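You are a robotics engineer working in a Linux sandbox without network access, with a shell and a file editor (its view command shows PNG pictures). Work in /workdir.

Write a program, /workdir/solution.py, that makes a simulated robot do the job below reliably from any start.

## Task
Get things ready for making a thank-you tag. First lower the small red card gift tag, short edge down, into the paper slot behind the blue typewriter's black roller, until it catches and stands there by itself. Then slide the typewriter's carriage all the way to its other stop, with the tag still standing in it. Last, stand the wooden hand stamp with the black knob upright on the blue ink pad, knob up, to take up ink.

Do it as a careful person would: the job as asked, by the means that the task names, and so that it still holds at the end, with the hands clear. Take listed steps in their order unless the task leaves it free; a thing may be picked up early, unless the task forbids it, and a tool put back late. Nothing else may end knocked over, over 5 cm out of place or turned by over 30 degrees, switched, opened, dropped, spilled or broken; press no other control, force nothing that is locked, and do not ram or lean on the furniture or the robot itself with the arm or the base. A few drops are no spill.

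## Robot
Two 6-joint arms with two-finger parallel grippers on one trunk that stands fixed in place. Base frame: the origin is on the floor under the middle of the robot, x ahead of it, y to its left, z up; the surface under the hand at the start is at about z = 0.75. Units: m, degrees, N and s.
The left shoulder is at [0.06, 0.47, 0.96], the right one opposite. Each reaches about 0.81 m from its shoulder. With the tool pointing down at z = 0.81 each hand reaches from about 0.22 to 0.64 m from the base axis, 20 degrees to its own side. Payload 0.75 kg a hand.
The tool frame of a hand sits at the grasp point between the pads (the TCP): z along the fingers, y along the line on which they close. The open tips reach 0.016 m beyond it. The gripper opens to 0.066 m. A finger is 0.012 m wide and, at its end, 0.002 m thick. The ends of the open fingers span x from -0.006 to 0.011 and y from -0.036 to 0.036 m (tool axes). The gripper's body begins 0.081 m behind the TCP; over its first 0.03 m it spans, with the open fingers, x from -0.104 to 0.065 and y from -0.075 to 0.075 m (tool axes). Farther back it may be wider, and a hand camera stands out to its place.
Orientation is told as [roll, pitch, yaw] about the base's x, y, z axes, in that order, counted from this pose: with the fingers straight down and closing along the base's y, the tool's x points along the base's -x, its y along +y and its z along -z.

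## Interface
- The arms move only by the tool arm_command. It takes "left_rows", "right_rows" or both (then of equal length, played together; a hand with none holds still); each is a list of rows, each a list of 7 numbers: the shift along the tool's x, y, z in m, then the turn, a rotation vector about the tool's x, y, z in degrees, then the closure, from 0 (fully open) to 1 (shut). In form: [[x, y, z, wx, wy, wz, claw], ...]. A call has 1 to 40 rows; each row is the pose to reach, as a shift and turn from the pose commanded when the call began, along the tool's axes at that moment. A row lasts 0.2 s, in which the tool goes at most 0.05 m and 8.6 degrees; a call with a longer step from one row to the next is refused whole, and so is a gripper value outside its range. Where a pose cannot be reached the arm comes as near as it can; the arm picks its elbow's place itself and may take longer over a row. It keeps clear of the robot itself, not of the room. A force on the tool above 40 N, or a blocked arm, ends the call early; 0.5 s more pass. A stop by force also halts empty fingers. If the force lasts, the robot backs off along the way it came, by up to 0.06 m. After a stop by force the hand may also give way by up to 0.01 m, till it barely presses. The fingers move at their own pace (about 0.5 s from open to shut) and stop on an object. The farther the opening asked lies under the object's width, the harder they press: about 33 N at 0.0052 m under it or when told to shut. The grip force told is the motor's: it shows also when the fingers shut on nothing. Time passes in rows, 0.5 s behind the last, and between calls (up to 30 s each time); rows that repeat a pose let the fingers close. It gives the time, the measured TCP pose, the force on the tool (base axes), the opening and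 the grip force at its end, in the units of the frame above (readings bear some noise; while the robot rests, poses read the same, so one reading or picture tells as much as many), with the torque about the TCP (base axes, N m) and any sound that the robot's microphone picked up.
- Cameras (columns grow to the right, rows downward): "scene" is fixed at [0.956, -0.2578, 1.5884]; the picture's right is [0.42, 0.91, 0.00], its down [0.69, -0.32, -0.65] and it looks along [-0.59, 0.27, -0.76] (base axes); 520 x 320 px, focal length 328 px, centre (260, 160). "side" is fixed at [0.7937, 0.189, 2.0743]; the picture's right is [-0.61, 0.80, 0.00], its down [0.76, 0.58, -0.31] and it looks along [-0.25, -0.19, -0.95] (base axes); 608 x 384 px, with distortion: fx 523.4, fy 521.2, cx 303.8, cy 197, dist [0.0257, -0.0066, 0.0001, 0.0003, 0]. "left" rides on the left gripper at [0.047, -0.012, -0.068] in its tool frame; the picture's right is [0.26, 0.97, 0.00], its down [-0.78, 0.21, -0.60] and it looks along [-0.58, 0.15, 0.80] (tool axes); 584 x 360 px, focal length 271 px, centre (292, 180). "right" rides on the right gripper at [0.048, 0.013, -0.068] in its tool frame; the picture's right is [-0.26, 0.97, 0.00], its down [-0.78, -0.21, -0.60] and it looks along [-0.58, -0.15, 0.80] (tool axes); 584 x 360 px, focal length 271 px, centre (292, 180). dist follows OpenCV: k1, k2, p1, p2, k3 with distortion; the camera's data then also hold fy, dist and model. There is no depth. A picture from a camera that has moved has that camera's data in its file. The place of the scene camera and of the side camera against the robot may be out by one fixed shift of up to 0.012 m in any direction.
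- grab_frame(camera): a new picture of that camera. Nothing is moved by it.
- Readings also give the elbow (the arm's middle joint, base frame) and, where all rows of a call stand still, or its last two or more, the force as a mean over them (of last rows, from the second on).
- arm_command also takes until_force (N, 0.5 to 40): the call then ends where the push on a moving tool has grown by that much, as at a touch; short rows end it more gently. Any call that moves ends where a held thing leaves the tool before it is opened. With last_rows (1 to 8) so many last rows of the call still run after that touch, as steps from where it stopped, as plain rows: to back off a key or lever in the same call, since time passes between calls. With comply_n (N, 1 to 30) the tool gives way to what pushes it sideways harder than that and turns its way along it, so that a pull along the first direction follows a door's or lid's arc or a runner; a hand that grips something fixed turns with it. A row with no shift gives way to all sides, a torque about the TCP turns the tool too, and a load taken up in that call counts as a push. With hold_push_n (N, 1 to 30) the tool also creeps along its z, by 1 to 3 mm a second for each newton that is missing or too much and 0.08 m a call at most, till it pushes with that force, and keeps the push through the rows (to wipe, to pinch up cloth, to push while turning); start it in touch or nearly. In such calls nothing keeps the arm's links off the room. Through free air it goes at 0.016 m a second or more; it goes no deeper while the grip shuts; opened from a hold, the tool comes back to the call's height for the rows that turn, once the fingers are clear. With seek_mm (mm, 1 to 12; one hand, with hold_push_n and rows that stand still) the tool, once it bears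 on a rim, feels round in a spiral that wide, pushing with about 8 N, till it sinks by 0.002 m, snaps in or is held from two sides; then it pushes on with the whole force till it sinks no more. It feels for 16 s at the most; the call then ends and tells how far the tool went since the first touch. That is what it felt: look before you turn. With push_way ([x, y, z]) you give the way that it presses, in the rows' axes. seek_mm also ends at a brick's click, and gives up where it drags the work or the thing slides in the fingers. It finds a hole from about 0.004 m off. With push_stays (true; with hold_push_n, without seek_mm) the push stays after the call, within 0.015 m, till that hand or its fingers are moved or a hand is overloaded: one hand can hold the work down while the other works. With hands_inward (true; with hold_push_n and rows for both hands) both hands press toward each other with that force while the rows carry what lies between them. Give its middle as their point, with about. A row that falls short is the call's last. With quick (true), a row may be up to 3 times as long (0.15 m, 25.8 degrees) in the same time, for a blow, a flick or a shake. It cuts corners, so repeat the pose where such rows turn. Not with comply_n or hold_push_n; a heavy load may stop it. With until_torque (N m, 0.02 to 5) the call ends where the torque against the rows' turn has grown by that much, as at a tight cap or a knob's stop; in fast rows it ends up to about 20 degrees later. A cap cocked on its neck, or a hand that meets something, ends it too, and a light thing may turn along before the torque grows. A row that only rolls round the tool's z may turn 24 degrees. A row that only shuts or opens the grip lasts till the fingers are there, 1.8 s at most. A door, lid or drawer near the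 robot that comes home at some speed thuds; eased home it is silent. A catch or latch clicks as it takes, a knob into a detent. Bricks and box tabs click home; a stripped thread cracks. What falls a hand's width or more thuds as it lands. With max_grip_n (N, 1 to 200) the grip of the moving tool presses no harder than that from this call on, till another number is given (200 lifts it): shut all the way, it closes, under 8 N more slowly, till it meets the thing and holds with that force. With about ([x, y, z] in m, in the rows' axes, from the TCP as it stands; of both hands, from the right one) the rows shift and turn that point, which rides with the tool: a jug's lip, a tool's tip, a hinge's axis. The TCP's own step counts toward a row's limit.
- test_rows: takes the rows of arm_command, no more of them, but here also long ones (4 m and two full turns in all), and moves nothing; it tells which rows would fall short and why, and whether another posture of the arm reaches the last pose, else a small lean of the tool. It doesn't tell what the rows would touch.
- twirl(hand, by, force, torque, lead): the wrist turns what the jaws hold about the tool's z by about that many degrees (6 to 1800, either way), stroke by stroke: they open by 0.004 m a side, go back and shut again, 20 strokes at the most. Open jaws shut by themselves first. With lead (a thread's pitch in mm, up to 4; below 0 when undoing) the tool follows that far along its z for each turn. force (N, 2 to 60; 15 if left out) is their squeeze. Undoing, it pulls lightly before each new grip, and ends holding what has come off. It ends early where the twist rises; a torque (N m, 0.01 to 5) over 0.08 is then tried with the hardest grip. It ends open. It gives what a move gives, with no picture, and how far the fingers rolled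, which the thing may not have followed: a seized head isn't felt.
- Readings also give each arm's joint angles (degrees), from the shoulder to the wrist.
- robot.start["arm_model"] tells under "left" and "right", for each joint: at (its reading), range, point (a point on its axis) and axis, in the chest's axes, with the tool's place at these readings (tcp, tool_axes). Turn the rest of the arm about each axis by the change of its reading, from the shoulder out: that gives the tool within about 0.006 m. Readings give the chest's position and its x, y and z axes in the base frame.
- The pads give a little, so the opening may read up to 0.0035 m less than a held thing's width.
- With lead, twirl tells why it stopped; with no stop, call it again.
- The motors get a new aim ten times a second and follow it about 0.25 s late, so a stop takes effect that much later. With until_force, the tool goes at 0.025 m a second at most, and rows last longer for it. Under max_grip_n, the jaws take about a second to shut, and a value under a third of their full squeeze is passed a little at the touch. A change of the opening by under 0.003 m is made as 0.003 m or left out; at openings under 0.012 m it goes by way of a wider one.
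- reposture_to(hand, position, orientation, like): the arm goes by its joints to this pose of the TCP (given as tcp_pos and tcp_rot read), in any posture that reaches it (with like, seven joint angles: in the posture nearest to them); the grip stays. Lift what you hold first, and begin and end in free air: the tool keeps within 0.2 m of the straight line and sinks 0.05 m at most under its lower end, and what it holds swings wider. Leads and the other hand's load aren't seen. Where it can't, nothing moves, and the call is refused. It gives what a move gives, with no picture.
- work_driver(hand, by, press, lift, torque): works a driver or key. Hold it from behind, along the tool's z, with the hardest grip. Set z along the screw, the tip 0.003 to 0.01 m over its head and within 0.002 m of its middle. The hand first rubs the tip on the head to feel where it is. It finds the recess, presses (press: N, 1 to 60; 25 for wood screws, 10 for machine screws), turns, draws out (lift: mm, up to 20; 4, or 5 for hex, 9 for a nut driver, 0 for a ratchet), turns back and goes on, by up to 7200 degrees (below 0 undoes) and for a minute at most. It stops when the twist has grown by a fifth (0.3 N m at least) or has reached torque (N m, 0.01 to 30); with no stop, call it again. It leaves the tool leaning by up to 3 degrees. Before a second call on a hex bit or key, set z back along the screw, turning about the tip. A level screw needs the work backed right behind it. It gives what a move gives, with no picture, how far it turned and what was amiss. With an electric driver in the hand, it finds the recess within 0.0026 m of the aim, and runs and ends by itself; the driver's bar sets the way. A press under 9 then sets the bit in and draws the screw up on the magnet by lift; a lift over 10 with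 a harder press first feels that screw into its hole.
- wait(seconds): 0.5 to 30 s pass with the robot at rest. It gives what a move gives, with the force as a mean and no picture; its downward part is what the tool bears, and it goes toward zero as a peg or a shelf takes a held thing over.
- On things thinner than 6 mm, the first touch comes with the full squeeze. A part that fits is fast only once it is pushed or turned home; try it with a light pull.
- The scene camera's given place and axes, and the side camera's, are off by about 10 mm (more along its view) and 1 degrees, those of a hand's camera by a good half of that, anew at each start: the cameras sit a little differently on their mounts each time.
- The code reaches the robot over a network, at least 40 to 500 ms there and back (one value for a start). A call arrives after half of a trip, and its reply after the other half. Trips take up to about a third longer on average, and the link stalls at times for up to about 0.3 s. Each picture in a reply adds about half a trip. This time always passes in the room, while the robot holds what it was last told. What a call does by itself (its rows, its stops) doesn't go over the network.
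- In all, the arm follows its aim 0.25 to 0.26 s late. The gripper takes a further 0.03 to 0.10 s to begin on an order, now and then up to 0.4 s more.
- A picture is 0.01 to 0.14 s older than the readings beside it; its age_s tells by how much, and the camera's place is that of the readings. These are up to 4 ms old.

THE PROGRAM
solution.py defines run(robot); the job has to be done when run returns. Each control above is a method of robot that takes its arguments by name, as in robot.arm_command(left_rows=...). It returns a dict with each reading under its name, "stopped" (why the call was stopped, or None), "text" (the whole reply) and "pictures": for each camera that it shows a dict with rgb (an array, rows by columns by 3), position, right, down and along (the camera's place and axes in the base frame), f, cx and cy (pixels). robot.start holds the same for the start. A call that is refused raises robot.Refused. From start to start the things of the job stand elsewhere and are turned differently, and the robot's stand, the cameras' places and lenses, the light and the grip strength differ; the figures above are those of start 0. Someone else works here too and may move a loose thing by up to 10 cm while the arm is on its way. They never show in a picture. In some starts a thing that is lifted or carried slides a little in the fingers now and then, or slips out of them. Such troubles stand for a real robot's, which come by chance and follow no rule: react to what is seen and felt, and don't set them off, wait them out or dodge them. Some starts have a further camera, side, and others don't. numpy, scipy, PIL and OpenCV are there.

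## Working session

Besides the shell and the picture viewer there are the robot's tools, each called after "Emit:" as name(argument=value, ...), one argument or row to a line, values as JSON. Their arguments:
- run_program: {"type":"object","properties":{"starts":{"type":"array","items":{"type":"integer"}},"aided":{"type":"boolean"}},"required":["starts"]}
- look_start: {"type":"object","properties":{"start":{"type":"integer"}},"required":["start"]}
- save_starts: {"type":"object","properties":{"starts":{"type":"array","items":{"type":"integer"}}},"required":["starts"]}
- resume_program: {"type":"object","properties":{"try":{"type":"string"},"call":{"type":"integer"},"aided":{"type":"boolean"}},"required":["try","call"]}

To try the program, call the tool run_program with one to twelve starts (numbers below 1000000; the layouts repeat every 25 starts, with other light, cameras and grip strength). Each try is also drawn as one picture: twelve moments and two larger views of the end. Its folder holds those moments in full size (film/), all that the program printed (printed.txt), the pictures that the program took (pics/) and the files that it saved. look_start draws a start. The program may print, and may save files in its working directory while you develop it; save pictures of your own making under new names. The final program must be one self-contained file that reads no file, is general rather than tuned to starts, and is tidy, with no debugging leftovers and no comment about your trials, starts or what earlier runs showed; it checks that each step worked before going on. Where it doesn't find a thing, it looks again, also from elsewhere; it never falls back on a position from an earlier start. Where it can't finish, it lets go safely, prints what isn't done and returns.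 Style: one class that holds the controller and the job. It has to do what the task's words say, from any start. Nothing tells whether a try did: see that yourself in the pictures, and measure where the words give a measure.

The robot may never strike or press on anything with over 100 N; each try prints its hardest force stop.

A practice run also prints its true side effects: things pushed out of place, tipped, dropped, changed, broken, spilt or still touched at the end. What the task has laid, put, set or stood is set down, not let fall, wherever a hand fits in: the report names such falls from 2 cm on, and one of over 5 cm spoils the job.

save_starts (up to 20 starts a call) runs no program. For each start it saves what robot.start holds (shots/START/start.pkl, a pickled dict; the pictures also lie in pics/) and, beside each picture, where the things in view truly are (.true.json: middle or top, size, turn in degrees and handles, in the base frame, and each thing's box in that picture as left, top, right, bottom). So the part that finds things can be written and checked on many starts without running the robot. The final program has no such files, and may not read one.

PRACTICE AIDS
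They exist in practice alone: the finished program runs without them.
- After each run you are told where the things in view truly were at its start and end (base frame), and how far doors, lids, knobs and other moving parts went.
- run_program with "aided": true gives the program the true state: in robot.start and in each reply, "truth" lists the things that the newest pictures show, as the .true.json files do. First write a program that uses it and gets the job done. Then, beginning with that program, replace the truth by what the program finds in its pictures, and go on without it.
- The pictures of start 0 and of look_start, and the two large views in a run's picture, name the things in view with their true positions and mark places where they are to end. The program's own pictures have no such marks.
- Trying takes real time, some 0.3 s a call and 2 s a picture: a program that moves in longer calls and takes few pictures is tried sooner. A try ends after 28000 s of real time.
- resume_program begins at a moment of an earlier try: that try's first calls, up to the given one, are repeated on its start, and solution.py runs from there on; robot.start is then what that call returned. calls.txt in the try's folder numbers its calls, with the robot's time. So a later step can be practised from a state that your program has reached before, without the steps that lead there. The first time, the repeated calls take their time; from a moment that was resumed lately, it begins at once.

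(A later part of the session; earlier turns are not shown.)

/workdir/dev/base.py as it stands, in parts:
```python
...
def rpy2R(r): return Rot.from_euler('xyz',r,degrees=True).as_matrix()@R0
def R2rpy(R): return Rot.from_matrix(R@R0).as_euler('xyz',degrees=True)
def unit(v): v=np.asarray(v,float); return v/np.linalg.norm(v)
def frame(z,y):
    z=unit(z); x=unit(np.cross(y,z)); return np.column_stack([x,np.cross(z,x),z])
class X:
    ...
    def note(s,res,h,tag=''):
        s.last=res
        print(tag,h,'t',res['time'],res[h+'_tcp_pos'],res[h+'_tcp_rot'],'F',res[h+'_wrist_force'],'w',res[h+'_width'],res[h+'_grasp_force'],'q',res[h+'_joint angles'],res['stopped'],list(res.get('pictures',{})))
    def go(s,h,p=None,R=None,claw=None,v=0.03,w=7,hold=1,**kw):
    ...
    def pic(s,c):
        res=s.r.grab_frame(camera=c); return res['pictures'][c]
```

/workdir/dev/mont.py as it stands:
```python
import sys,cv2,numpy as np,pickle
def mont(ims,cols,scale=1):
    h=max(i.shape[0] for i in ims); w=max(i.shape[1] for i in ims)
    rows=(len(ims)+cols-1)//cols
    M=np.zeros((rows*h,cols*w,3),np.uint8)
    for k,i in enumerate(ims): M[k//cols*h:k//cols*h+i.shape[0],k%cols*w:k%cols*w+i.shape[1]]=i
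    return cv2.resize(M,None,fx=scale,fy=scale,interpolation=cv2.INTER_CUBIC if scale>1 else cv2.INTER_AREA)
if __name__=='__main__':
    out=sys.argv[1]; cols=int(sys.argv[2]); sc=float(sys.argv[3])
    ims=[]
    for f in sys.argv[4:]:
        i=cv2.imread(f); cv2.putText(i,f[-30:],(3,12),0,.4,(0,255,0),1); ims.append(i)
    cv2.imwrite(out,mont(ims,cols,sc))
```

Emit:
run_program(
  starts=[8],
)

```text
start 8: the program ran to its end; ended at 31 s after 17 calls; force stops 0; side effects: typewriter carriage was not taken as far as it goes; picture: runs/003_start8/film.png
truly, at the start (base frame, m): gift tag middle [0.53, -0.33, 0.819], turned -90.0 degrees; typewriter paper slot top [0.486, -0.05, 0.833], turned -90.0 degrees; typewriter carriage middle [0.469, -0.048, 0.846], slid to 0.0 (shut 0.0, open 0.09); thanks stamp middle [0.333, 0.181, 0.784], turned -110.0 degrees; blue ink pad middle [0.519, 0.255, 0.757], turned -25.0 degrees; digit 6 key middle [0.328, -0.05, 0.819], slid to -0.0 (shut 0.0, open 0.009); digit 7 key middle [0.328, -0.073, 0.819], slid to -0.0 (shut 0.0, open 0.009); digit 5 key middle [0.328, -0.028, 0.819], slid to -0.0 (shut 0.0, open 0.009); digit 8 key middle [0.328, -0.095, 0.819], slid to -0.0 (shut 0.0, open 0.009); digit 4 key middle [0.328, -0.005, 0.819], slid to -0.0 (shut 0.0, open 0.009); digit 9 key middle [0.328, -0.118, 0.819], slid to -0.0 (shut 0.0, open 0.009); letter y key middle [0.307, -0.061, 0.81], slid to -0.0 (shut 0.0, open 0.009); letter t key middle [0.307, -0.039, 0.81], slid to -0.0 (shut 0.0, open 0.009); letter u key middle [0.307, -0.084, 0.81], slid to -0.0 (shut 0.0, open 0.009); letter r key middle [0.307, -0.016, 0.81], slid to -0.0 (shut 0.0, open 0.009); letter i key middle [0.307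, -0.106, 0.81], slid to -0.0 (shut 0.0, open 0.009)
truly, at the end (base frame, m): gift tag middle [0.53, -0.33, 0.819], turned -90.0 degrees; typewriter paper slot top [0.486, -0.05, 0.833], turned -90.0 degrees; typewriter carriage middle [0.469, -0.048, 0.846], slid to 0.0 (shut 0.0, open 0.09); thanks stamp middle [0.333, 0.181, 0.784], turned -110.0 degrees; blue ink pad middle [0.519, 0.255, 0.757], turned -25.0 degrees; gum arabic pot middle [0.53, -0.33, 0.784], turned -90.0 degrees; digit 0 key middle [0.328, -0.14, 0.819], slid to -0.0 (shut 0.0, open 0.009); letter p key middle [0.307, -0.151, 0.81], slid to -0.0 (shut 0.0, open 0.009); digit 9 key middle [0.328, -0.118, 0.819], slid to -0.0 (shut 0.0, open 0.009); letter o key middle [0.307, -0.129, 0.81], slid to -0.0 (shut 0.0, open 0.009); letter l key middle [0.286, -0.14, 0.801], slid to -0.0 (shut 0.0, open 0.009); digit 8 key middle [0.328, -0.095, 0.819], slid to -0.0 (shut 0.0, open 0.009); letter i key middle [0.307, -0.106, 0.81], slid to -0.0 (shut 0.0, open 0.009); letter k key middle [0.286, -0.118, 0.801], slid to -0.0 (shut 0.0, open 0.009); digit 7 key middle [0.328, -0.073, 0.819], slid to -0.0 (shut 0.0, open 0.009); letter u key middle [0.307, -0.084, 0.81], slid to -0.0 (shut 0.0, open 0.009)
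truly, parts that move: typewriter carriage slides from 0 (shut) to 90 (open) mm: 0 at the start, 0 to 0 on the way, 0 at the end; digit 6 key slides from 0 (shut) to 9 (open) mm: -0 at the start, -0 to -0 on the way, -0 at the end; digit 7 key slides from 0 (shut) to 9 (open) mm: -0 at the start, -0 to -0 on the way, -0 at the end; digit 5 key slides from 0 (shut) to 9 (open) mm: -0 at the start, -0 to -0 on the way, -0 at the end; digit 8 key slides from 0 (shut) to 9 (open) mm: -0 at the start, -0 to -0 on the way, -0 at the end; digit 4 key slides from 0 (shut) to 9 (open) mm: -0 at the start, -0 to -0 on the way, -0 at the end; digit 9 key slides from 0 (shut) to 9 (open) mm: -0 at the start, -0 to -0 on the way, -0 at the end; letter y key slides from 0 (shut) to 9 (open) mm: -0 at the start, -0 to -0 on the way, -0 at the end
 'left_grasp_force', 'left_joint angles', 'left_elbow', 'right_tcp_pos', 'right_tcp_rot', 'right_wrist_force', 'right_torque', 'right_width', 'right_grasp_force', 'right_joint angles', 'right_elbow', "left joints allow a turn about the tool's z of", 'chest position', 'chest axes', 'pictures'])
taken
dict_keys(['stopped', 'text', 'taken', 'pictures'])
go right t 5.3 [0.4167, -0.0549, 1.0218] [0.1, 0.5, -59.3] F [-6.7, -7.0, -1.9] w 0.0659 0.0 q [49.2, 51.8, 0.0, 14.1, 0.5, 113.9, 108.6] None []
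go right t 6.6 [0.4428, -0.0548, 0.9824] [0.2, 0.3, -71.8] F [-2.8, -2.3, 4.7] w 0.0659 0.0 q [47.3, 55.6, 0.0, 14.6, 0.2, 109.4, 119.1] None []
go right t 8.5 [0.4849, -0.1217, 0.8761] [-1.7, -1.3, -89.7] F [26.2, 22.2, -0.3] w 0.0659 0.1 q [39.3, 47.1, 0.0, 51.5, 0.1, 83.5, 129.0] None []
go right t 11.3 [0.488, -0.0688, 0.928] [1.2, -0.8, -24.5] F [-10.3, -10.6, -0.2] w 0.0659 0.1 q [43.3, 60.8, 0.0, 15.1, -0.2, 102.7, 67.6] None []
go right t 12.2 [0.4884, -0.0689, 0.9283] [1.2, -1.0, -24.1] F [-5.6, -5.7, 1.8] w 0.0659 0.1 q [43.3, 60.9, 0.0, 14.8, -0.4, 102.9, 67.3] None []
go right t 16.6 [0.4819, -0.1976, 0.9333] [1.7, 0.9, 90.3] F [22.2, 14.4, 1.8] w 0.0659 0.0 q [32.8, 32.8, 0.0, 66.3, 0.2, 82.9, -57.6] None []
go right t 18.1 [0.4893, -0.2409, 0.8649] [0.2, -16.9, 90.1] F [19.4, 7.7, -2.7] w 0.0659 0.0 q [21.7, 28.8, 0.0, 88.6, 18.7, 57.8, -77.8] None []
go right t 21.8 [0.4817, -0.2623, 0.9854] [0.6, -0.9, 0.0] F [-11.8, -6.4, -8.2] w 0.0659 0.1 q [26.2, 22.1, 0.0, 73.7, 0.2, 83.2, 26.1] None []
go right t 23.5 [0.5315, -0.3291, 0.9075] [0.5, -1.0, 0.0] F [-11.5, -2.1, 1.0] w 0.0659 0.0 q [16.6, 29.7, 0.0, 76.5, 0.2, 72.8, 16.5] None []
go right t 25.3 [0.4394, -0.3314, 0.8289] [-0.7, -15.0, -0.2] F [14.9, 6.6, -5.2] w 0.0659 0.1 q [23.3, 16.5, 0.0, 117.7, -12.2, 32.9, 33.1] None []
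go right t 28.6 [0.4401, -0.3288, 0.8958] [42.0, -5.6, -80.0] F [11.3, 3.3, -4.6] w 0.0659 0.1 q [28.3, 1.9, 0.0, 133.8, -74.2, 16.8, 173.7] None []
go right t 30.0 [0.4386, -0.3289, 0.8959] [41.8, -4.8, -81.2] F [8.8, 1.9, -5.7] w 0.0259 0.1 q [28.5, 1.7, 0.0, 133.8, -72.6, 17.3, 173.7] None []
{'stopped': None, 'text': 'right hand would fall short: row 1 (row 1: joint 6 at its end (1 is at the shoulder); short by 0.04 m and 0.0 degrees; another posture of the arm reaches the last pose)', 'right hand would fall short': 'row 1 (row 1: joint 6 at its end (1 is at the shoulder); short by 0.04 m and 0.0 degrees; another posture of the arm reaches the last pose)', 'pictures': {}}
```

```bash
cd /workdir; ls runs runs/003_start8 runs/003_start8/*/; head -c 2500 runs/003_start8/printed.txt; cat runs/003_start8/calls.txt | cut -c1-200
```

```text
runs:
003_start8

runs/003_start8:
calls.txt
film
film.png
pics
printed.txt
solution.py

runs/003_start8/film/:
00_0s.png
01_5s.png
02_5s.png
03_11s.png
04_17s.png
05_17s.png
06_22s.png
07_22s.png
08_29s.png
09_30s.png
10_30s.png
11_31s.png

runs/003_start8/pics/:
000_left.json
000_left.png
000_right.json
000_right.png
000_scene.json
000_scene.png
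000_side.json
000_side.png
002_right.json
002_right.png
020_scene.json
020_scene.png
021_side.json
021_side.png
/workdir/runs/003_start8 ['.link', 'solution.py', 'printed.txt', 'pics'] True
go left t 2.2 [0.3613, 0.36, 0.9991] [-0.2, 0.2, 0.2] F [7.3, -4.2, 6.5] w 0.0659 0.1 q [19.9, -5.8, 0.0, 108.5, 0.3, 77.6, 19.9] None []
time: 2.2
left_tcp_pos: [0.3613, 0.36, 0.9991]
left_tcp_rot: [-0.2, 0.2, 0.2]
left_wrist_force: [7.3, -4.2, 6.5]
left_torque: [0.22, 0.23, 0.01]
left_width: 0.0659
left_grasp_force: 0.1
left_joint angles: [19.9, -5.8, 0.0, 108.5, 0.3, 77.6, 19.9]
left_elbow: [0.087, 0.46, 1.2638]
right_tcp_pos: [0.283, -0.0602, 1.0838]
right_tcp_rot: [-0.4, 0.6, 0.2]
right_wrist_force: [1.2, 2.6, 2.1]
right_torque: [-0.17, 0.0, -0.03]
right_width: 0.0659
right_grasp_force: 0.1
right_joint angles: [61.3, 24.5, 0.0, 51.0, 0.4, 105.2, 61.2]
right_elbow: [0.1461, -0.313, 1.2081]
left joints allow a turn about the tool's z of: [190.0, -150.0]
chest position: [-0.0001, -0.0, 0.96]
chest axes: [[1.0, 0.0, 0.0], [0.0, 1.0, 0.0], [0.0, 0.0, 1.0]]
dict_keys(['stopped', 'text', 'time', 'left_tcp_pos', 'left_tcp_rot', 'left_wrist_force', 'left_torque', 'left_width', 'left_grasp_force', 'left_joint angles', 'left_elbow', 'right_tcp_pos', 'right_tcp_rot', 'right_wrist_force', 'right_torque', 'right_width', 'right_grasp_force', 'right_joint angles', 'right_elbow', "left joints allow a turn about the tool's z of", 'chest position', 'chest axes', 'pictures'])
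taken
dict_keys(['stopped', 'text', 'taken', 'pictures'])
go right t 5.3 [0.4167, -0.0549, 1.0218] [0.1, 0.5, -59.3] F [-6.7, -7.0, -1.9] w 0.0659 0.0 q [49.2, 51.8, 0.0, 14.1, 0.5, 113.9, 108.6] None []
go right t 6.6 [0.4428, -0.0548, 0.9824] [0.2, 0.3, -71.8] F [-2.8, -2.3, 4.7] w 0.0659 0.0 q [47.3, 55.6, 0.0, 14.6, 0.2, 109.4, 119.1] None []
go right t 8.5 [0.4849, -0.1217, 0.8761] [-1.7, -1.3, -89.7] F [26.2, 22.2, -0.3] w 0.0659 0.1 q [39.3, 47.1, 0.0, 51.5, 0.1, 83.5, 129.0] None []
go right t 11.3 [0.488, -0.0688, 0.928] [1.2, -0.8, -24.5] F [-10.3, -10.6, -0.2] w 0.0659 0.1 q [43.3, 60.8, 0.0, 15.1, -0.2, 102.7, 67.6] None []
go right t 12.2 [0.4884, -0.0689, 0.9283] [1.2, -1.0, -24.1] F [-5.6, -5.7, 1.8] w 0.0659 0.1 q [43.3, 60.9, 0.0, 14.8, -0.4, 102.9, 67.3] None []
go right t 16.6 [0.4819, -0.1976, 0.9333] [1.7, 0.9, 90.3] F [22.2, 14.4, 1.8] w 0.0659 0.0 q [32.8, 32.8, 0.0, 66.3, 0.2, 82.9, -57.6] None []
go right t 18.1 [0.4893, -0.2409, 0.8649] [0.2, -16.9, 90.1] F [19.4, 7.7, -2.7] w 0.0659 0.0 q [21.7, 28.8, 0.0, 88.6, 18.7, 57.8, -77.8] None []
go right t 21.8 [0.4817, -0.2623, 0.9854] [0.6, -0.9, 0.0]1 2.2 s arm_command
2 2.5 s grab_frame
3 5.3 s arm_command
4 6.6 s arm_command
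5 8.5 s arm_command
6 11.3 s arm_command
7 12.2 s arm_command
8 16.6 s arm_command
9 18.1 s arm_command
10 21.8 s arm_command
11 23.5 s arm_command
12 25.3 s arm_command
13 28.6 s arm_command
14 30.0 s arm_command
15 30.2 s grab_frame
16 30.6 s grab_frame
17 30.9 s test_rows
```

View /workdir/runs/003_start8/film.png

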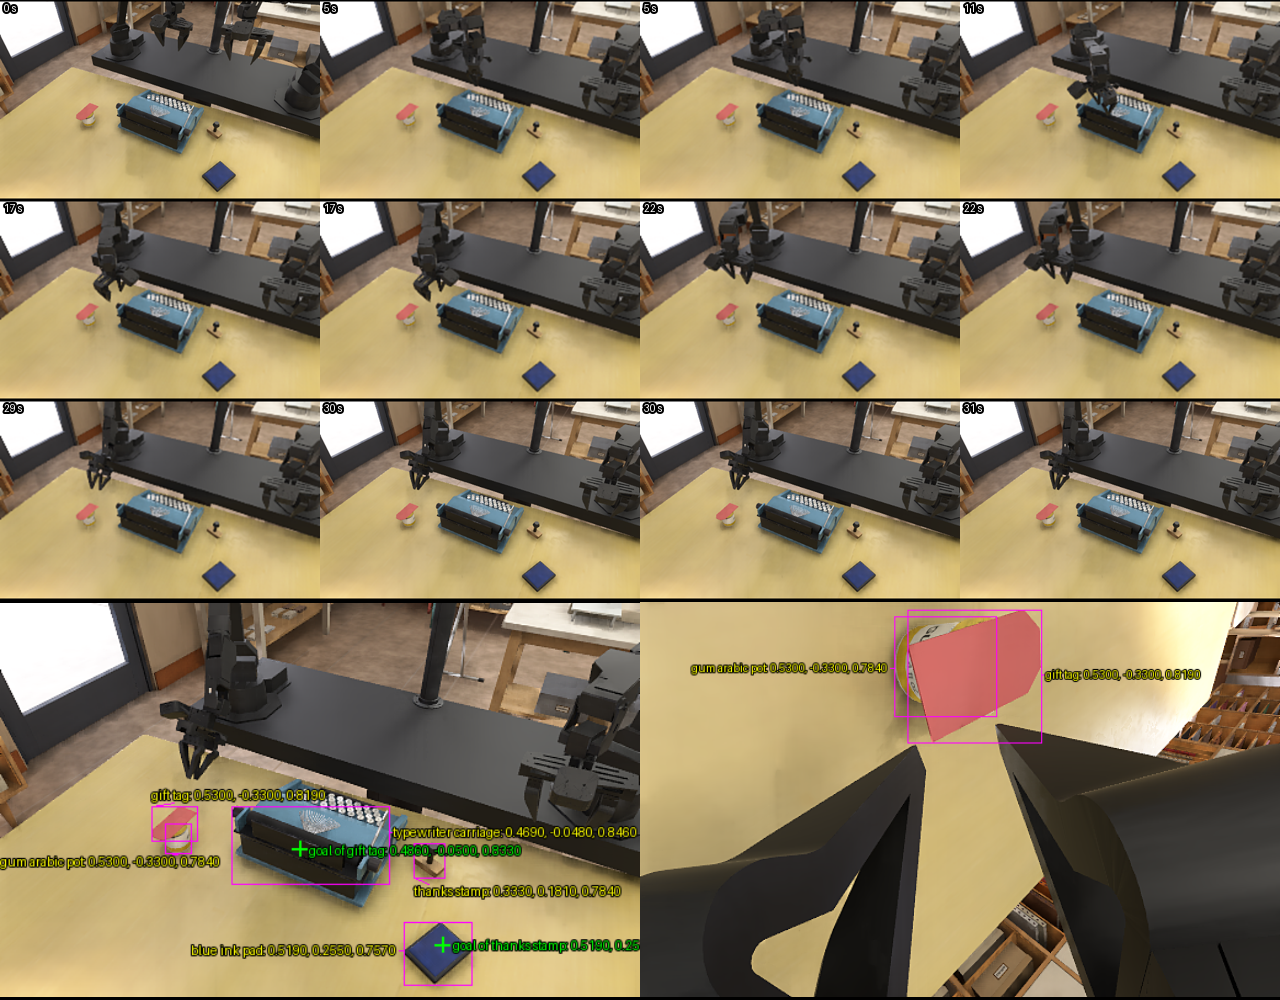

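```bash
cd /workdir; cat > dev/kin.py <<'E'
import numpy as np, pickle
from base import *
def rotv(a,t):
    K=np.array([[0,-a[2],a[1]],[a[2],0,-a[0]],[-a[1],a[0],0]]); return np.eye(3)+np.sin(t)*K+(1-np.cos(t))*K@K
class Kin:
    def __init__(s,start,h):
        m=start['arm_model'][h]; idx=[0,1,3,4,5,6]
        s.at=np.array(m['at'])[idx]; s.rng=np.array(m['range'])[idx]
        s.pt=np.array(m['point'])[idx]+start['chest position']; s.ax=np.array([unit(m['axis'][i]) for i in idx])
        s.p0=np.array(m['tcp'])+start['chest position']; s.R0=Rot.from_matrix(np.array(m['tool_axes']).T).as_matrix()
    def fk(s,q,full=False):
        R=np.eye(3); t=np.zeros(3); P=[];A=[]
        for i in range(6):
            P.append(R@s.pt[i]+t); A.append(R@s.ax[i])
            Q=rotv(s.ax[i],np.radians(q[i]-s.at[i]))
            t=t+R@(s.pt[i]-Q@s.pt[i]); R=R@Q
        if full: return R@s.p0+t,R@s.R0,np.array(P),np.array(A)
        return R@s.p0+t,R@s.R0
    def ik(s,p,R,q0,it=100):
        q=np.array(q0,float)
        for _ in range(it):
            pp,RR,P,A=s.fk(q,True)
            e=np.r_[p-pp,0.2*Rot.from_matrix(R@RR.T).as_rotvec()]
            if np.linalg.norm(e)<1e-5: break
            J=np.vstack([np.cross(A,pp-P).T,0.2*A.T])
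            dq=np.degrees(np.linalg.solve(J.T@J+1e-5*np.eye(6),J.T@e))
            q=np.clip(q+dq*min(1,15/np.abs(dq).max()),s.rng[:,0],s.rng[:,1])
        return q,np.linalg.norm(e)
    def all(s,p,R):
        out=[]
        for q4 in(-120,-40,40,120):
            for q5 in(-60,60):
                for q6 in(-110,0,110):
                    q,e=s.ik(p,R,[20,20,90,q4,q5,q6])
                    if e<1e-3 and not any(np.abs(q-o).max()<2 for o in out): out.append(q)
        return out
def q6(q): return np.array(q)[[0,1,3,4,5,6]]
def q7(q): return [float(a) for a in (q[0],q[1],0,q[2],q[3],q[4],q[5])]
E
cat > dev/t1.py <<'E'
import sys; sys.path.insert(0,'/workdir/dev')
from kin import *
np.set_printoptions(precision=0,suppress=True)
st=pickle.load(open('shots/8/start.pkl','rb')); K=Kin(st,'right')
print(K.fk([28.5, 1.7, 133.8, -72.6, 17.3, 173.7])[0].round(4).tolist())
for a in (0,20,30,45,60):
  for up in (1,-1):
    A=np.radians(a)
    print('a',a,'up',up)
    R=frame([np.cos(A),np.sin(A),-0.1],[0,0,up])
    for p in ([0.485,-0.33,0.82],[0.535,-0.33,0.82],[0.485,-0.38,0.82]): print('  grasp',p,K.all(np.array(p),R))
    R=frame([0,np.sin(A),-np.cos(A)],[up,0,0])
    for p in ([0.486,-0.06,0.95],[0.536,-0.06,0.95],[0.486,-0.01,0.95]): print('  slot',p,K.all(np.array(p),R))
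E
python3 dev/t1.py
```

```text
[0.4382, -0.3291, 0.8956]
a 0 up 1
  grasp [0.485, -0.33, 0.82] [array([ 32.,  43., 134.,  32., -81.,  88.]), array([  32.,   43.,  134., -148.,   81.,  -92.])]
  grasp [0.535, -0.33, 0.82] [array([ 27.,  44., 125.,  28., -74.,  85.]), array([  27.,   44.,  125., -152.,   74.,  -95.])]
  grasp [0.485, -0.38, 0.82] [array([ 22.,  43., 138.,  22., -85.,  90.]), array([  22.,   43.,  138., -158.,   85.,  -90.])]
  slot [0.486, -0.06, 0.95] []
  slot [0.536, -0.06, 0.95] []
  slot [0.486, -0.01, 0.95] []
a 0 up -1
  grasp [0.485, -0.33, 0.82] [array([ 32.,  43., 134.,  32., -81., -92.]), array([  32.,   43.,  134., -148.,   81.,   88.])]
  grasp [0.535, -0.33, 0.82] [array([ 27.,  44., 125.,  28., -74., -95.]), array([  27.,   44.,  125., -152.,   74.,   85.])]
  grasp [0.485, -0.38, 0.82] [array([ 22.,  43., 138.,  22., -85., -90.]), array([  22.,   43.,  138., -158.,   85.,   90.])]
  slot [0.486, -0.06, 0.95] []
  slot [0.536, -0.06, 0.95] []
  slot [0.486, -0.01, 0.95] []
a 20 up 1
  grasp [0.485, -0.33, 0.82] [array([ 17.,  43., 137.,  -3., -84.,  90.])]
  grasp [0.535, -0.33, 0.82] [array([ 14.,  44., 127.,  -6., -75.,  91.]), array([ 14.,  44., 127., 174.,  75., -89.])]
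  grasp [0.485, -0.38, 0.82] [array([  5.,  43., 139., -15., -86.,  90.]), array([  5.,  43., 139., 165.,  86., -90.])]
  slot [0.486, -0.06, 0.95] [array([  39.,   42.,   48., -164.,  -77.,  -53.]), array([ 39.,  42.,  48.,  16.,  77., 127.])]
  slot [0.536, -0.06, 0.95] []
  slot [0.486, -0.01, 0.95] [array([  43.,   60.,   15., -165.,  -91.,  -45.]), array([ 43.,  59.,  16.,  15.,  91., 135.]), array([ 43.,  64.,   6.,  15.,  95., 136.]), array([  43.,   64.,    7., -165.,  -95.,  -44.])]
a 20 up -1
  grasp [0.485, -0.33, 0.82] [array([ 17.,  43., 137.,  -3., -84., -90.])]
  grasp [0.535, -0.33, 0.82] [array([ 14.,  44., 127.,  -6., -75., -89.]), array([ 14.,  44., 127., 174.,  75.,  91.])]
  grasp [0.485, -0.38, 0.82] [array([  5.,  43., 139., -15., -86., -90.]), array([  5.,  43., 139., 165.,  86.,  90.])]
  slot [0.486, -0.06, 0.95] [array([  39.,   42.,   48., -164.,  -77.,  127.]), array([ 39.,  42.,  48.,  16.,  77., -53.])]
  slot [0.536, -0.06, 0.95] []
  slot [0.486, -0.01, 0.95] [array([  43.,   60.,   15., -165.,  -91.,  135.]), array([ 43.,  60.,  16.,  15.,  91., -45.]), array([ 43.,  64.,   7.,  15.,  95., -44.])]
a 30 up 1
  grasp [0.485, -0.33, 0.82] [array([  9.,  43., 136., -21., -83.,  91.]), array([  9.,  43., 136., 159.,  83., -89.])]
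  grasp [0.535, -0.33, 0.82] [array([  8.,  44., 126., -23., -75.,  94.]), array([  8.,  44., 126., 157.,  75., -86.])]
  grasp [0.485, -0.38, 0.82] [array([ -2.,  43., 136., -32., -83.,  91.]), array([ -2.,  43., 136., 148.,  83., -89.])]
  slot [0.486, -0.06, 0.95] [array([  36.,   37.,   60., -154.,  -66.,  -61.]), array([ 36.,  37.,  60.,  26.,  66., 119.])]
  slot [0.536, -0.06, 0.95] [array([  33.,   50.,   37., -154.,  -77.,  -59.]), array([ 33.,  50.,  37.,  26.,  77., 121.])]
  slot [0.486, -0.01, 0.95] [array([  40.,   46.,   44., -156.,  -71.,  -54.]), array([ 40.,  46.,  44.,  24.,  71., 126.])]
a 30 up -1
  grasp [0.485, -0.33, 0.82] [array([  9.,  43., 136., -21., -83., -89.]), array([  9.,  43., 136., 159.,  83.,  91.])]
  grasp [0.535, -0.33, 0.82] [array([  8.,  44., 126., -23., -75., -86.]), array([  8.,  44., 126., 157.,  75.,  94.])]
  grasp [0.485, -0.38, 0.82] [array([ -2.,  43., 136., -32., -83., -89.]), array([ -2.,  43., 136., 148.,  83.,  91.])]
  slot [0.486, -0.06, 0.95] [array([  36.,   37.,   60., -154.,  -66.,  119.]), array([ 36.,  37.,  60.,  26.,  66., -61.])]
  slot [0.536, -0.06, 0.95] [array([  33.,   50.,   36., -155.,  -77.,  121.]), array([ 33.,  50.,  37.,  25.,  77., -59.])]
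  slot [0.486, -0.01, 0.95] [array([  40.,   46.,   44., -156.,  -71.,  126.]), array([ 40.,  46.,  44.,  24.,  71., -54.])]
a 45 up 1
  grasp [0.485, -0.33, 0.82] [array([ -0.,  43., 130., -46., -80.,  95.]), array([ -0.,  43., 130., 134.,  80., -85.])]
  grasp [0.535, -0.33, 0.82] [array([ -0.,  45., 119., -47., -74., 101.]), array([ -0.,  45., 119., 133.,  74., -79.])]
  grasp [0.485, -0.38, 0.82] [array([-10.,  43., 129., -56., -80.,  96.]), array([-10.,  43., 129., 124.,  80., -84.])]
  slot [0.486, -0.06, 0.95] [array([  32.,   34.,   73., -134.,  -56.,  -79.]), array([ 32.,  34.,  73.,  46.,  56., 101.])]
  slot [0.536, -0.06, 0.95] [array([  29.,   44.,   55., -136.,  -63.,  -75.]), array([ 29.,  44.,  55.,  44.,  63., 105.])]
  slot [0.486, -0.01, 0.95] [array([  37.,   40.,   62., -137.,  -56.,  -71.]), array([ 37.,  40.,  62.,  43.,  56., 109.])]
a 45 up -1
  grasp [0.485, -0.33, 0.82] [array([ -0.,  43., 130., -46., -80., -85.]), array([ -0.,  43., 130., 134.,  80.,  95.])]
  grasp [0.535, -0.33, 0.82] [array([ -0.,  45., 119., -47., -74., -79.]), array([ -0.,  45., 119., 133.,  74., 101.])]
  grasp [0.485, -0.38, 0.82] [array([-10.,  43., 129., -56., -80., -84.]), array([-10.,  43., 129., 124.,  80.,  96.])]
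  slot [0.486, -0.06, 0.95] [array([  32.,   34.,   73., -134.,  -56.,  101.]), array([ 32.,  34.,  73.,  46.,  56., -79.])]
  slot [0.536, -0.06, 0.95] [array([  29.,   44.,   55., -136.,  -63.,  105.]), array([ 29.,  44.,  55.,  44.,  63., -75.])]
  slot [0.486, -0.01, 0.95] [array([  37.,   40.,   62., -137.,  -56.,  109.]), array([ 37.,  40.,  62.,  43.,  56., -71.])]
a 60 up 1
  grasp [0.485, -0.33, 0.82] [array([ -6.,  45., 121., -68., -79., 103.]), array([ -6.,  45., 121., 112.,  79., -77.])]
  grasp [0.535, -0.33, 0.82] [array([ -5.,  48., 110., -69., -75., 111.]), array([ -5.,  48., 110., 111.,  75., -69.])]
  grasp [0.485, -0.38, 0.82] [array([-14.,  45., 119., -76., -80., 105.]), array([-14.,  45., 119., 104.,  80., -75.])]
  slot [0.486, -0.06, 0.95] [array([  29.,   34.,   81., -110.,  -54., -101.]), array([29., 34., 81., 70., 54., 79.])]
  slot [0.536, -0.06, 0.95] [array([  26.,   42.,   65., -115.,  -59.,  -94.]), array([26., 42., 65., 65., 59., 86.])]
  slot [0.486, -0.01, 0.95] [array([  34.,   39.,   72., -112.,  -51.,  -94.]), array([34., 39., 72., 68., 51., 86.])]
a 60 up -1
  grasp [0.485, -0.33, 0.82] [array([ -6.,  45., 121., -68., -79., -77.]), array([ -6.,  45., 121., 112.,  79., 103.])]
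  grasp [0.535, -0.33, 0.82] [array([ -5.,  48., 110., -69., -75., -69.]), array([ -5.,  48., 110., 111.,  75., 111.])]
  grasp [0.485, -0.38, 0.82] [array([-14.,  45., 119., -76., -80., -75.]), array([-14.,  45., 119., 104.,  80., 105.])]
  slot [0.486, -0.06, 0.95] [array([  29.,   34.,   81., -110.,  -54.,   80.]), array([  29.,   34.,   81.,   70.,   54., -100.])]
  slot [0.536, -0.06, 0.95] [array([  26.,   42.,   65., -115.,  -59.,   86.]), array([ 26.,  42.,  65.,  65.,  59., -94.])]
  slot [0.486, -0.01, 0.95] [array([  34.,   39.,   72., -112.,  -51.,   86.]), array([ 34.,  39.,  72.,  68.,  51., -94.])]
```

```bash
cd /workdir; cat >> dev/kin.py <<'E'
class Y(X):
    def __init__(s,robot):
        super().__init__(robot); s.K={h:Kin(st0(robot),h) for h in('left','right')}
    def q(s,h): return q6(s.last[h+'_joint angles'])
    def jgo(s,h,p,R,like=None):
        p=np.array(p,float)
        q,e=s.K[h].ik(p,R,s.q(h) if like is None else like)
        if e>1e-3: print('unreach',p,e); return
        try: res=s.r.reposture_to(hand=h,position=p.tolist(),orientation=R2rpy(R).tolist(),like=q7(q))
        except s.r.Refused as ex: print('REFUSED',ex); return
        s.note(res,h,'jgo'); return res
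def st0(robot):
    return robot.start if 'arm_model' in robot.start else pickle.load(open('/workdir/shots/8/start.pkl','rb'))
E
cat > solution.py <<'E'
import sys; sys.path.insert(0,'/workdir/dev')
from kin import *
def run(robot):
    x=Y(robot)
    print(robot.start.get('truth'))
    x.go('left',[0.36,0.36,1.0],rpy2R([0,0,0]))
    def A(a,up): a=np.radians(a); return frame([0,np.sin(a),-np.cos(a)],[up,0,0])
    x.jgo('right',[0.486,-0.10,0.98],A(45,-1),[32,34,73,46,56,-79]); x.pic('right')
    x.go('right',[0.486,-0.08,0.92],A(45,-1)); x.pic('right')
    x.go('right',[0.50,-0.20,0.90],A(45,-1)); x.pic('right')
    x.go('right',[0.50,-0.22,0.85],A(35,-1)); x.pic('right')
    x.go('right',[0.486,-0.15,0.98],A(45,-1))
    x.jgo('right',[0.486,-0.08,0.98],A(45,1),[32,34,73,46,56,101]); x.pic('right')
    x.go('right',[0.486,-0.08,0.93],A(45,1)); x.pic('right')
    x.go('right',[0.486,-0.08,0.90],A(35,1)); x.pic('right')
    x.go('right',[0.486,-0.2,0.98],A(45,1))
    G=frame([1,1,-0.15],[0,0,1])
    x.jgo('right',[0.45,-0.38,0.95],G,[0,43,130,-46,-80,95]); x.pic('right')
    x.go('right',[0.44,-0.39,0.84],G,claw=0.5,hold=3); x.pic('right')
    x.go('right',[0.46,-0.37,0.825],G,claw=0.6,hold=3); x.pic('right')
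    x.pic('scene'); x.pic('side')
    x.go('left',[0.33,0.2,0.9],rpy2R([0,0,0])); x.pic('left')
    x.go('left',[0.46,0.25,0.9],rpy2R([0,0,0])); x.pic('left')
    x.jgo('left',[0.45,0.17,0.9],frame([0,-1,-1],[1,0,0])); x.pic('left')
E
```

```text
(no output)
```

Emit:
run_program(
  starts=[8],
  aided=true,
)

```text
start 8: the program ran to its end; ended at 39 s after 31 calls; force stops 0; side effects: typewriter carriage was not taken as far as it goes; picture: runs/004_start8/film.png
truly, at the start (base frame, m): gift tag middle [0.53, -0.33, 0.819], turned -90.0 degrees; typewriter paper slot top [0.486, -0.05, 0.833], turned -90.0 degrees; typewriter carriage middle [0.469, -0.048, 0.846], slid to 0.0 (shut 0.0, open 0.09); thanks stamp middle [0.333, 0.181, 0.784], turned -110.0 degrees; blue ink pad middle [0.519, 0.255, 0.757], turned -25.0 degrees; digit 6 key middle [0.328, -0.05, 0.819], slid to -0.0 (shut 0.0, open 0.009); digit 7 key middle [0.328, -0.073, 0.819], slid to -0.0 (shut 0.0, open 0.009); digit 5 key middle [0.328, -0.028, 0.819], slid to -0.0 (shut 0.0, open 0.009); digit 8 key middle [0.328, -0.095, 0.819], slid to -0.0 (shut 0.0, open 0.009); digit 4 key middle [0.328, -0.005, 0.819], slid to -0.0 (shut 0.0, open 0.009); digit 9 key middle [0.328, -0.118, 0.819], slid to -0.0 (shut 0.0, open 0.009); letter y key middle [0.307, -0.061, 0.81], slid to -0.0 (shut 0.0, open 0.009); letter t key middle [0.307, -0.039, 0.81], slid to -0.0 (shut 0.0, open 0.009); letter u key middle [0.307, -0.084, 0.81], slid to -0.0 (shut 0.0, open 0.009); letter r key middle [0.307, -0.016, 0.81], slid to -0.0 (shut 0.0, open 0.009); letter i key middle [0.307, -0.106, 0.81], slid to -0.0 (shut 0.0, open 0.009)
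truly, at the end (base frame, m): gift tag middle [0.53, -0.33, 0.819], turned -90.0 degrees; typewriter paper slot top [0.486, -0.05, 0.833], turned -90.0 degrees; typewriter carriage middle [0.469, -0.048, 0.846], slid to 0.0 (shut 0.0, open 0.09); thanks stamp middle [0.333, 0.181, 0.784], turned -110.0 degrees; blue ink pad middle [0.519, 0.255, 0.757], turned -25.0 degrees; gum arabic pot middle [0.53, -0.33, 0.784], turned -90.0 degrees; digit 1 key middle [0.328, 0.062, 0.819], slid to -0.0 (shut 0.0, open 0.009); digit 2 key middle [0.328, 0.04, 0.819], slid to -0.0 (shut 0.0, open 0.009); letter q key middle [0.307, 0.051, 0.81], slid to -0.0 (shut 0.0, open 0.009); digit 3 key middle [0.328, 0.017, 0.819], slid to -0.0 (shut 0.0, open 0.009); letter w key middle [0.307, 0.029, 0.81], slid to -0.0 (shut 0.0, open 0.009); letter a key middle [0.286, 0.04, 0.801], slid to -0.0 (shut 0.0, open 0.009); digit 4 key middle [0.328, -0.005, 0.819], slid to -0.0 (shut 0.0, open 0.009); letter e key middle [0.307, 0.006, 0.81], slid to -0.0 (shut 0.0, open 0.009); letter s key middle [0.286, 0.017, 0.801], slid to -0.0 (shut 0.0, open 0.009); digit 5 key middle [0.328, -0.028, 0.819], slid to -0.0 (shut 0.0, open 0.009)
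truly, parts that move: typewriter carriage slides from 0 (shut) to 90 (open) mm: 0 at the start, 0 to 0 on the way, 0 at the end; digit 6 key slides from 0 (shut) to 9 (open) mm: -0 at the start, -0 to -0 on the way, -0 at the end; digit 7 key slides from 0 (shut) to 9 (open) mm: -0 at the start, -0 to -0 on the way, -0 at the end; digit 5 key slides from 0 (shut) to 9 (open) mm: -0 at the start, -0 to -0 on the way, -0 at the end; digit 8 key slides from 0 (shut) to 9 (open) mm: -0 at the start, -0 to -0 on the way, -0 at the end; digit 4 key slides from 0 (shut) to 9 (open) mm: -0 at the start, -0 to -0 on the way, -0 at the end; digit 9 key slides from 0 (shut) to 9 (open) mm: -0 at the start, -0 to -0 on the way, -0 at the end; letter y key slides from 0 (shut) to 9 (open) mm: -0 at the start, -0 to -0 on the way, -0 at the end
': [0.307, -0.106, 0.81], 'handles': [[0.307, -0.106, 0.812]], 'moves': 'slides', 'axis': [0.0, 0.0, -1.0], 'now': -0.0, 'shut_open': [0.0, 0.009]}]
go left t 2.3 [0.3612, 0.3601, 0.9987] [-0.2, 0.1, 0.2] F [7.2, -4.1, 6.5] w 0.0659 0.1 q [19.9, -5.9, 0.0, 108.6, 0.3, 77.4, 20.0] None []
jgo right t 5.0 [0.4852, -0.1003, 0.9751] [0.7, -44.3, 89.5] F [4.8, 3.0, 6.5] w 0.0659 0.0 q [28.4, 28.4, 0.0, 76.6, 45.5, 60.1, -79.9] None []
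go right t 6.7 [0.4881, -0.0807, 0.9216] [-0.1, -44.9, 90.2] F [4.1, 0.5, 5.4] w 0.0659 0.1 q [30.1, 34.0, 0.0, 78.0, 49.4, 53.6, -85.6] None []
go right t 9.0 [0.4971, -0.2006, 0.8779] [2.3, -44.6, 88.3] F [17.9, 6.9, -7.0] w 0.0659 0.1 q [16.3, 31.7, 0.0, 91.4, 53.7, 57.5, -103.7] None []
go right t 10.6 [0.4984, -0.2064, 0.8785] [0.2, -38.3, 88.4] F [-4.5, 4.9, 12.1] w 0.0659 0.0 q [17.8, 29.8, 0.0, 91.4, 46.0, 54.6, -97.0] None []
go right t 12.7 [0.4829, -0.1613, 0.9442] [0.9, -41.3, 90.7] F [-2.5, -1.2, -8.9] w 0.0659 0.0 q [22.5, 25.7, 0.0, 85.9, 45.2, 60.6, -88.9] None []
jgo right t 16.1 [0.4848, -0.0833, 0.9713] [-0.8, 44.3, -90.3] F [-18.4, -10.6, -2.5] w 0.0659 0.0 q [30.1, 30.3, 0.0, 74.1, 45.1, 59.4, 101.8] None []
go right t 17.7 [0.4892, -0.0785, 0.9362] [0.5, 45.1, -89.9] F [3.9, 1.9, 6.5] w 0.0659 0.0 q [30.3, 33.0, 0.0, 76.8, 48.4, 54.5, 96.5] None []
go right t 19.4 [0.4832, -0.0806, 0.8943] [-0.6, 35.0, -90.4] F [-17.9, -12.2, 0.5] w 0.0659 0.0 q [32.9, 36.4, 0.0, 74.7, 36.7, 54.5, 105.0] None []
go right t 21.7 [0.4884, -0.1968, 0.9647] [-2.1, 44.3, -91.2] F [18.9, 6.6, -1.8] w 0.0659 0.0 q [17.2, 23.0, 0.0, 87.6, 48.2, 64.8, 87.8] None []
jgo right t 25.6 [0.4507, -0.3789, 0.949] [83.5, -0.3, -44.7] F [4.9, 0.7, 7.3] w 0.0659 0.1 q [-11.3, 12.4, 0.0, 141.2, -62.1, -69.8, 113.0] None []
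go right t 28.0 [0.4337, -0.388, 0.8365] [83.4, 1.1, -45.1] F [-6.3, 2.0, 10.4] w 0.0331 0.0 q [-14.0, 38.2, 0.0, 140.2, -59.2, -82.6, 92.5] None []
go right t 30.1 [0.4606, -0.3726, 0.8259] [84.6, -0.2, -45.2] F [-8.8, 0.9, 8.3] w 0.0259 0.0 q [-9.3, 41.7, 0.0, 134.6, -54.5, -82.5, 92.7] None []
go left t 33.5 [0.3261, 0.2014, 0.903] [0.2, -0.1, -0.3] F [-9.1, 10.1, 0.6] w 0.0659 0.0 q [45.3, 10.6, 0.0, 107.5, -0.2, 62.0, 45.1] None []
go left t 35.8 [0.4626, 0.2481, 0.9008] [0.0, -0.3, -0.4] F [-15.8, 7.8, -1.2] w 0.0659 0.1 q [28.9, 24.6, 0.0, 86.4, -0.1, 68.8, 28.5] None []
jgo left t 38.8 [0.4471, 0.1703, 0.8878] [-2.0, -44.1, -88.7] F [10.5, -5.2, -1.0] w 0.0659 0.0 q [22.3, 24.8, 0.0, 101.2, 56.2, 51.6, -103.0] None []
```

```bash
cd /workdir; ls runs/004_start8/pics/*.png | xargs -n1 basename | tr '\n' ' '; f=($(ls runs/004_start8/pics/*.png | grep -v /000)); python3 dev/mont.py view/a.png 3 1.1 ${f[@]:0:9};  python3 dev/mont.py view/b.png 3 1.1 ${f[@]:9}; ls runs/004_start8/pics | grep true | head -3
```

```text
000_left.png 000_right.png 000_scene.png 000_side.png 003_right.png 006_right.png 008_right.png 011_right.png 015_right.png 017_right.png 019_right.png 023_right.png 026_right.png 028_right.png 029_scene.png 030_side.png 032_left.png 035_left.png 037_left.png 
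```

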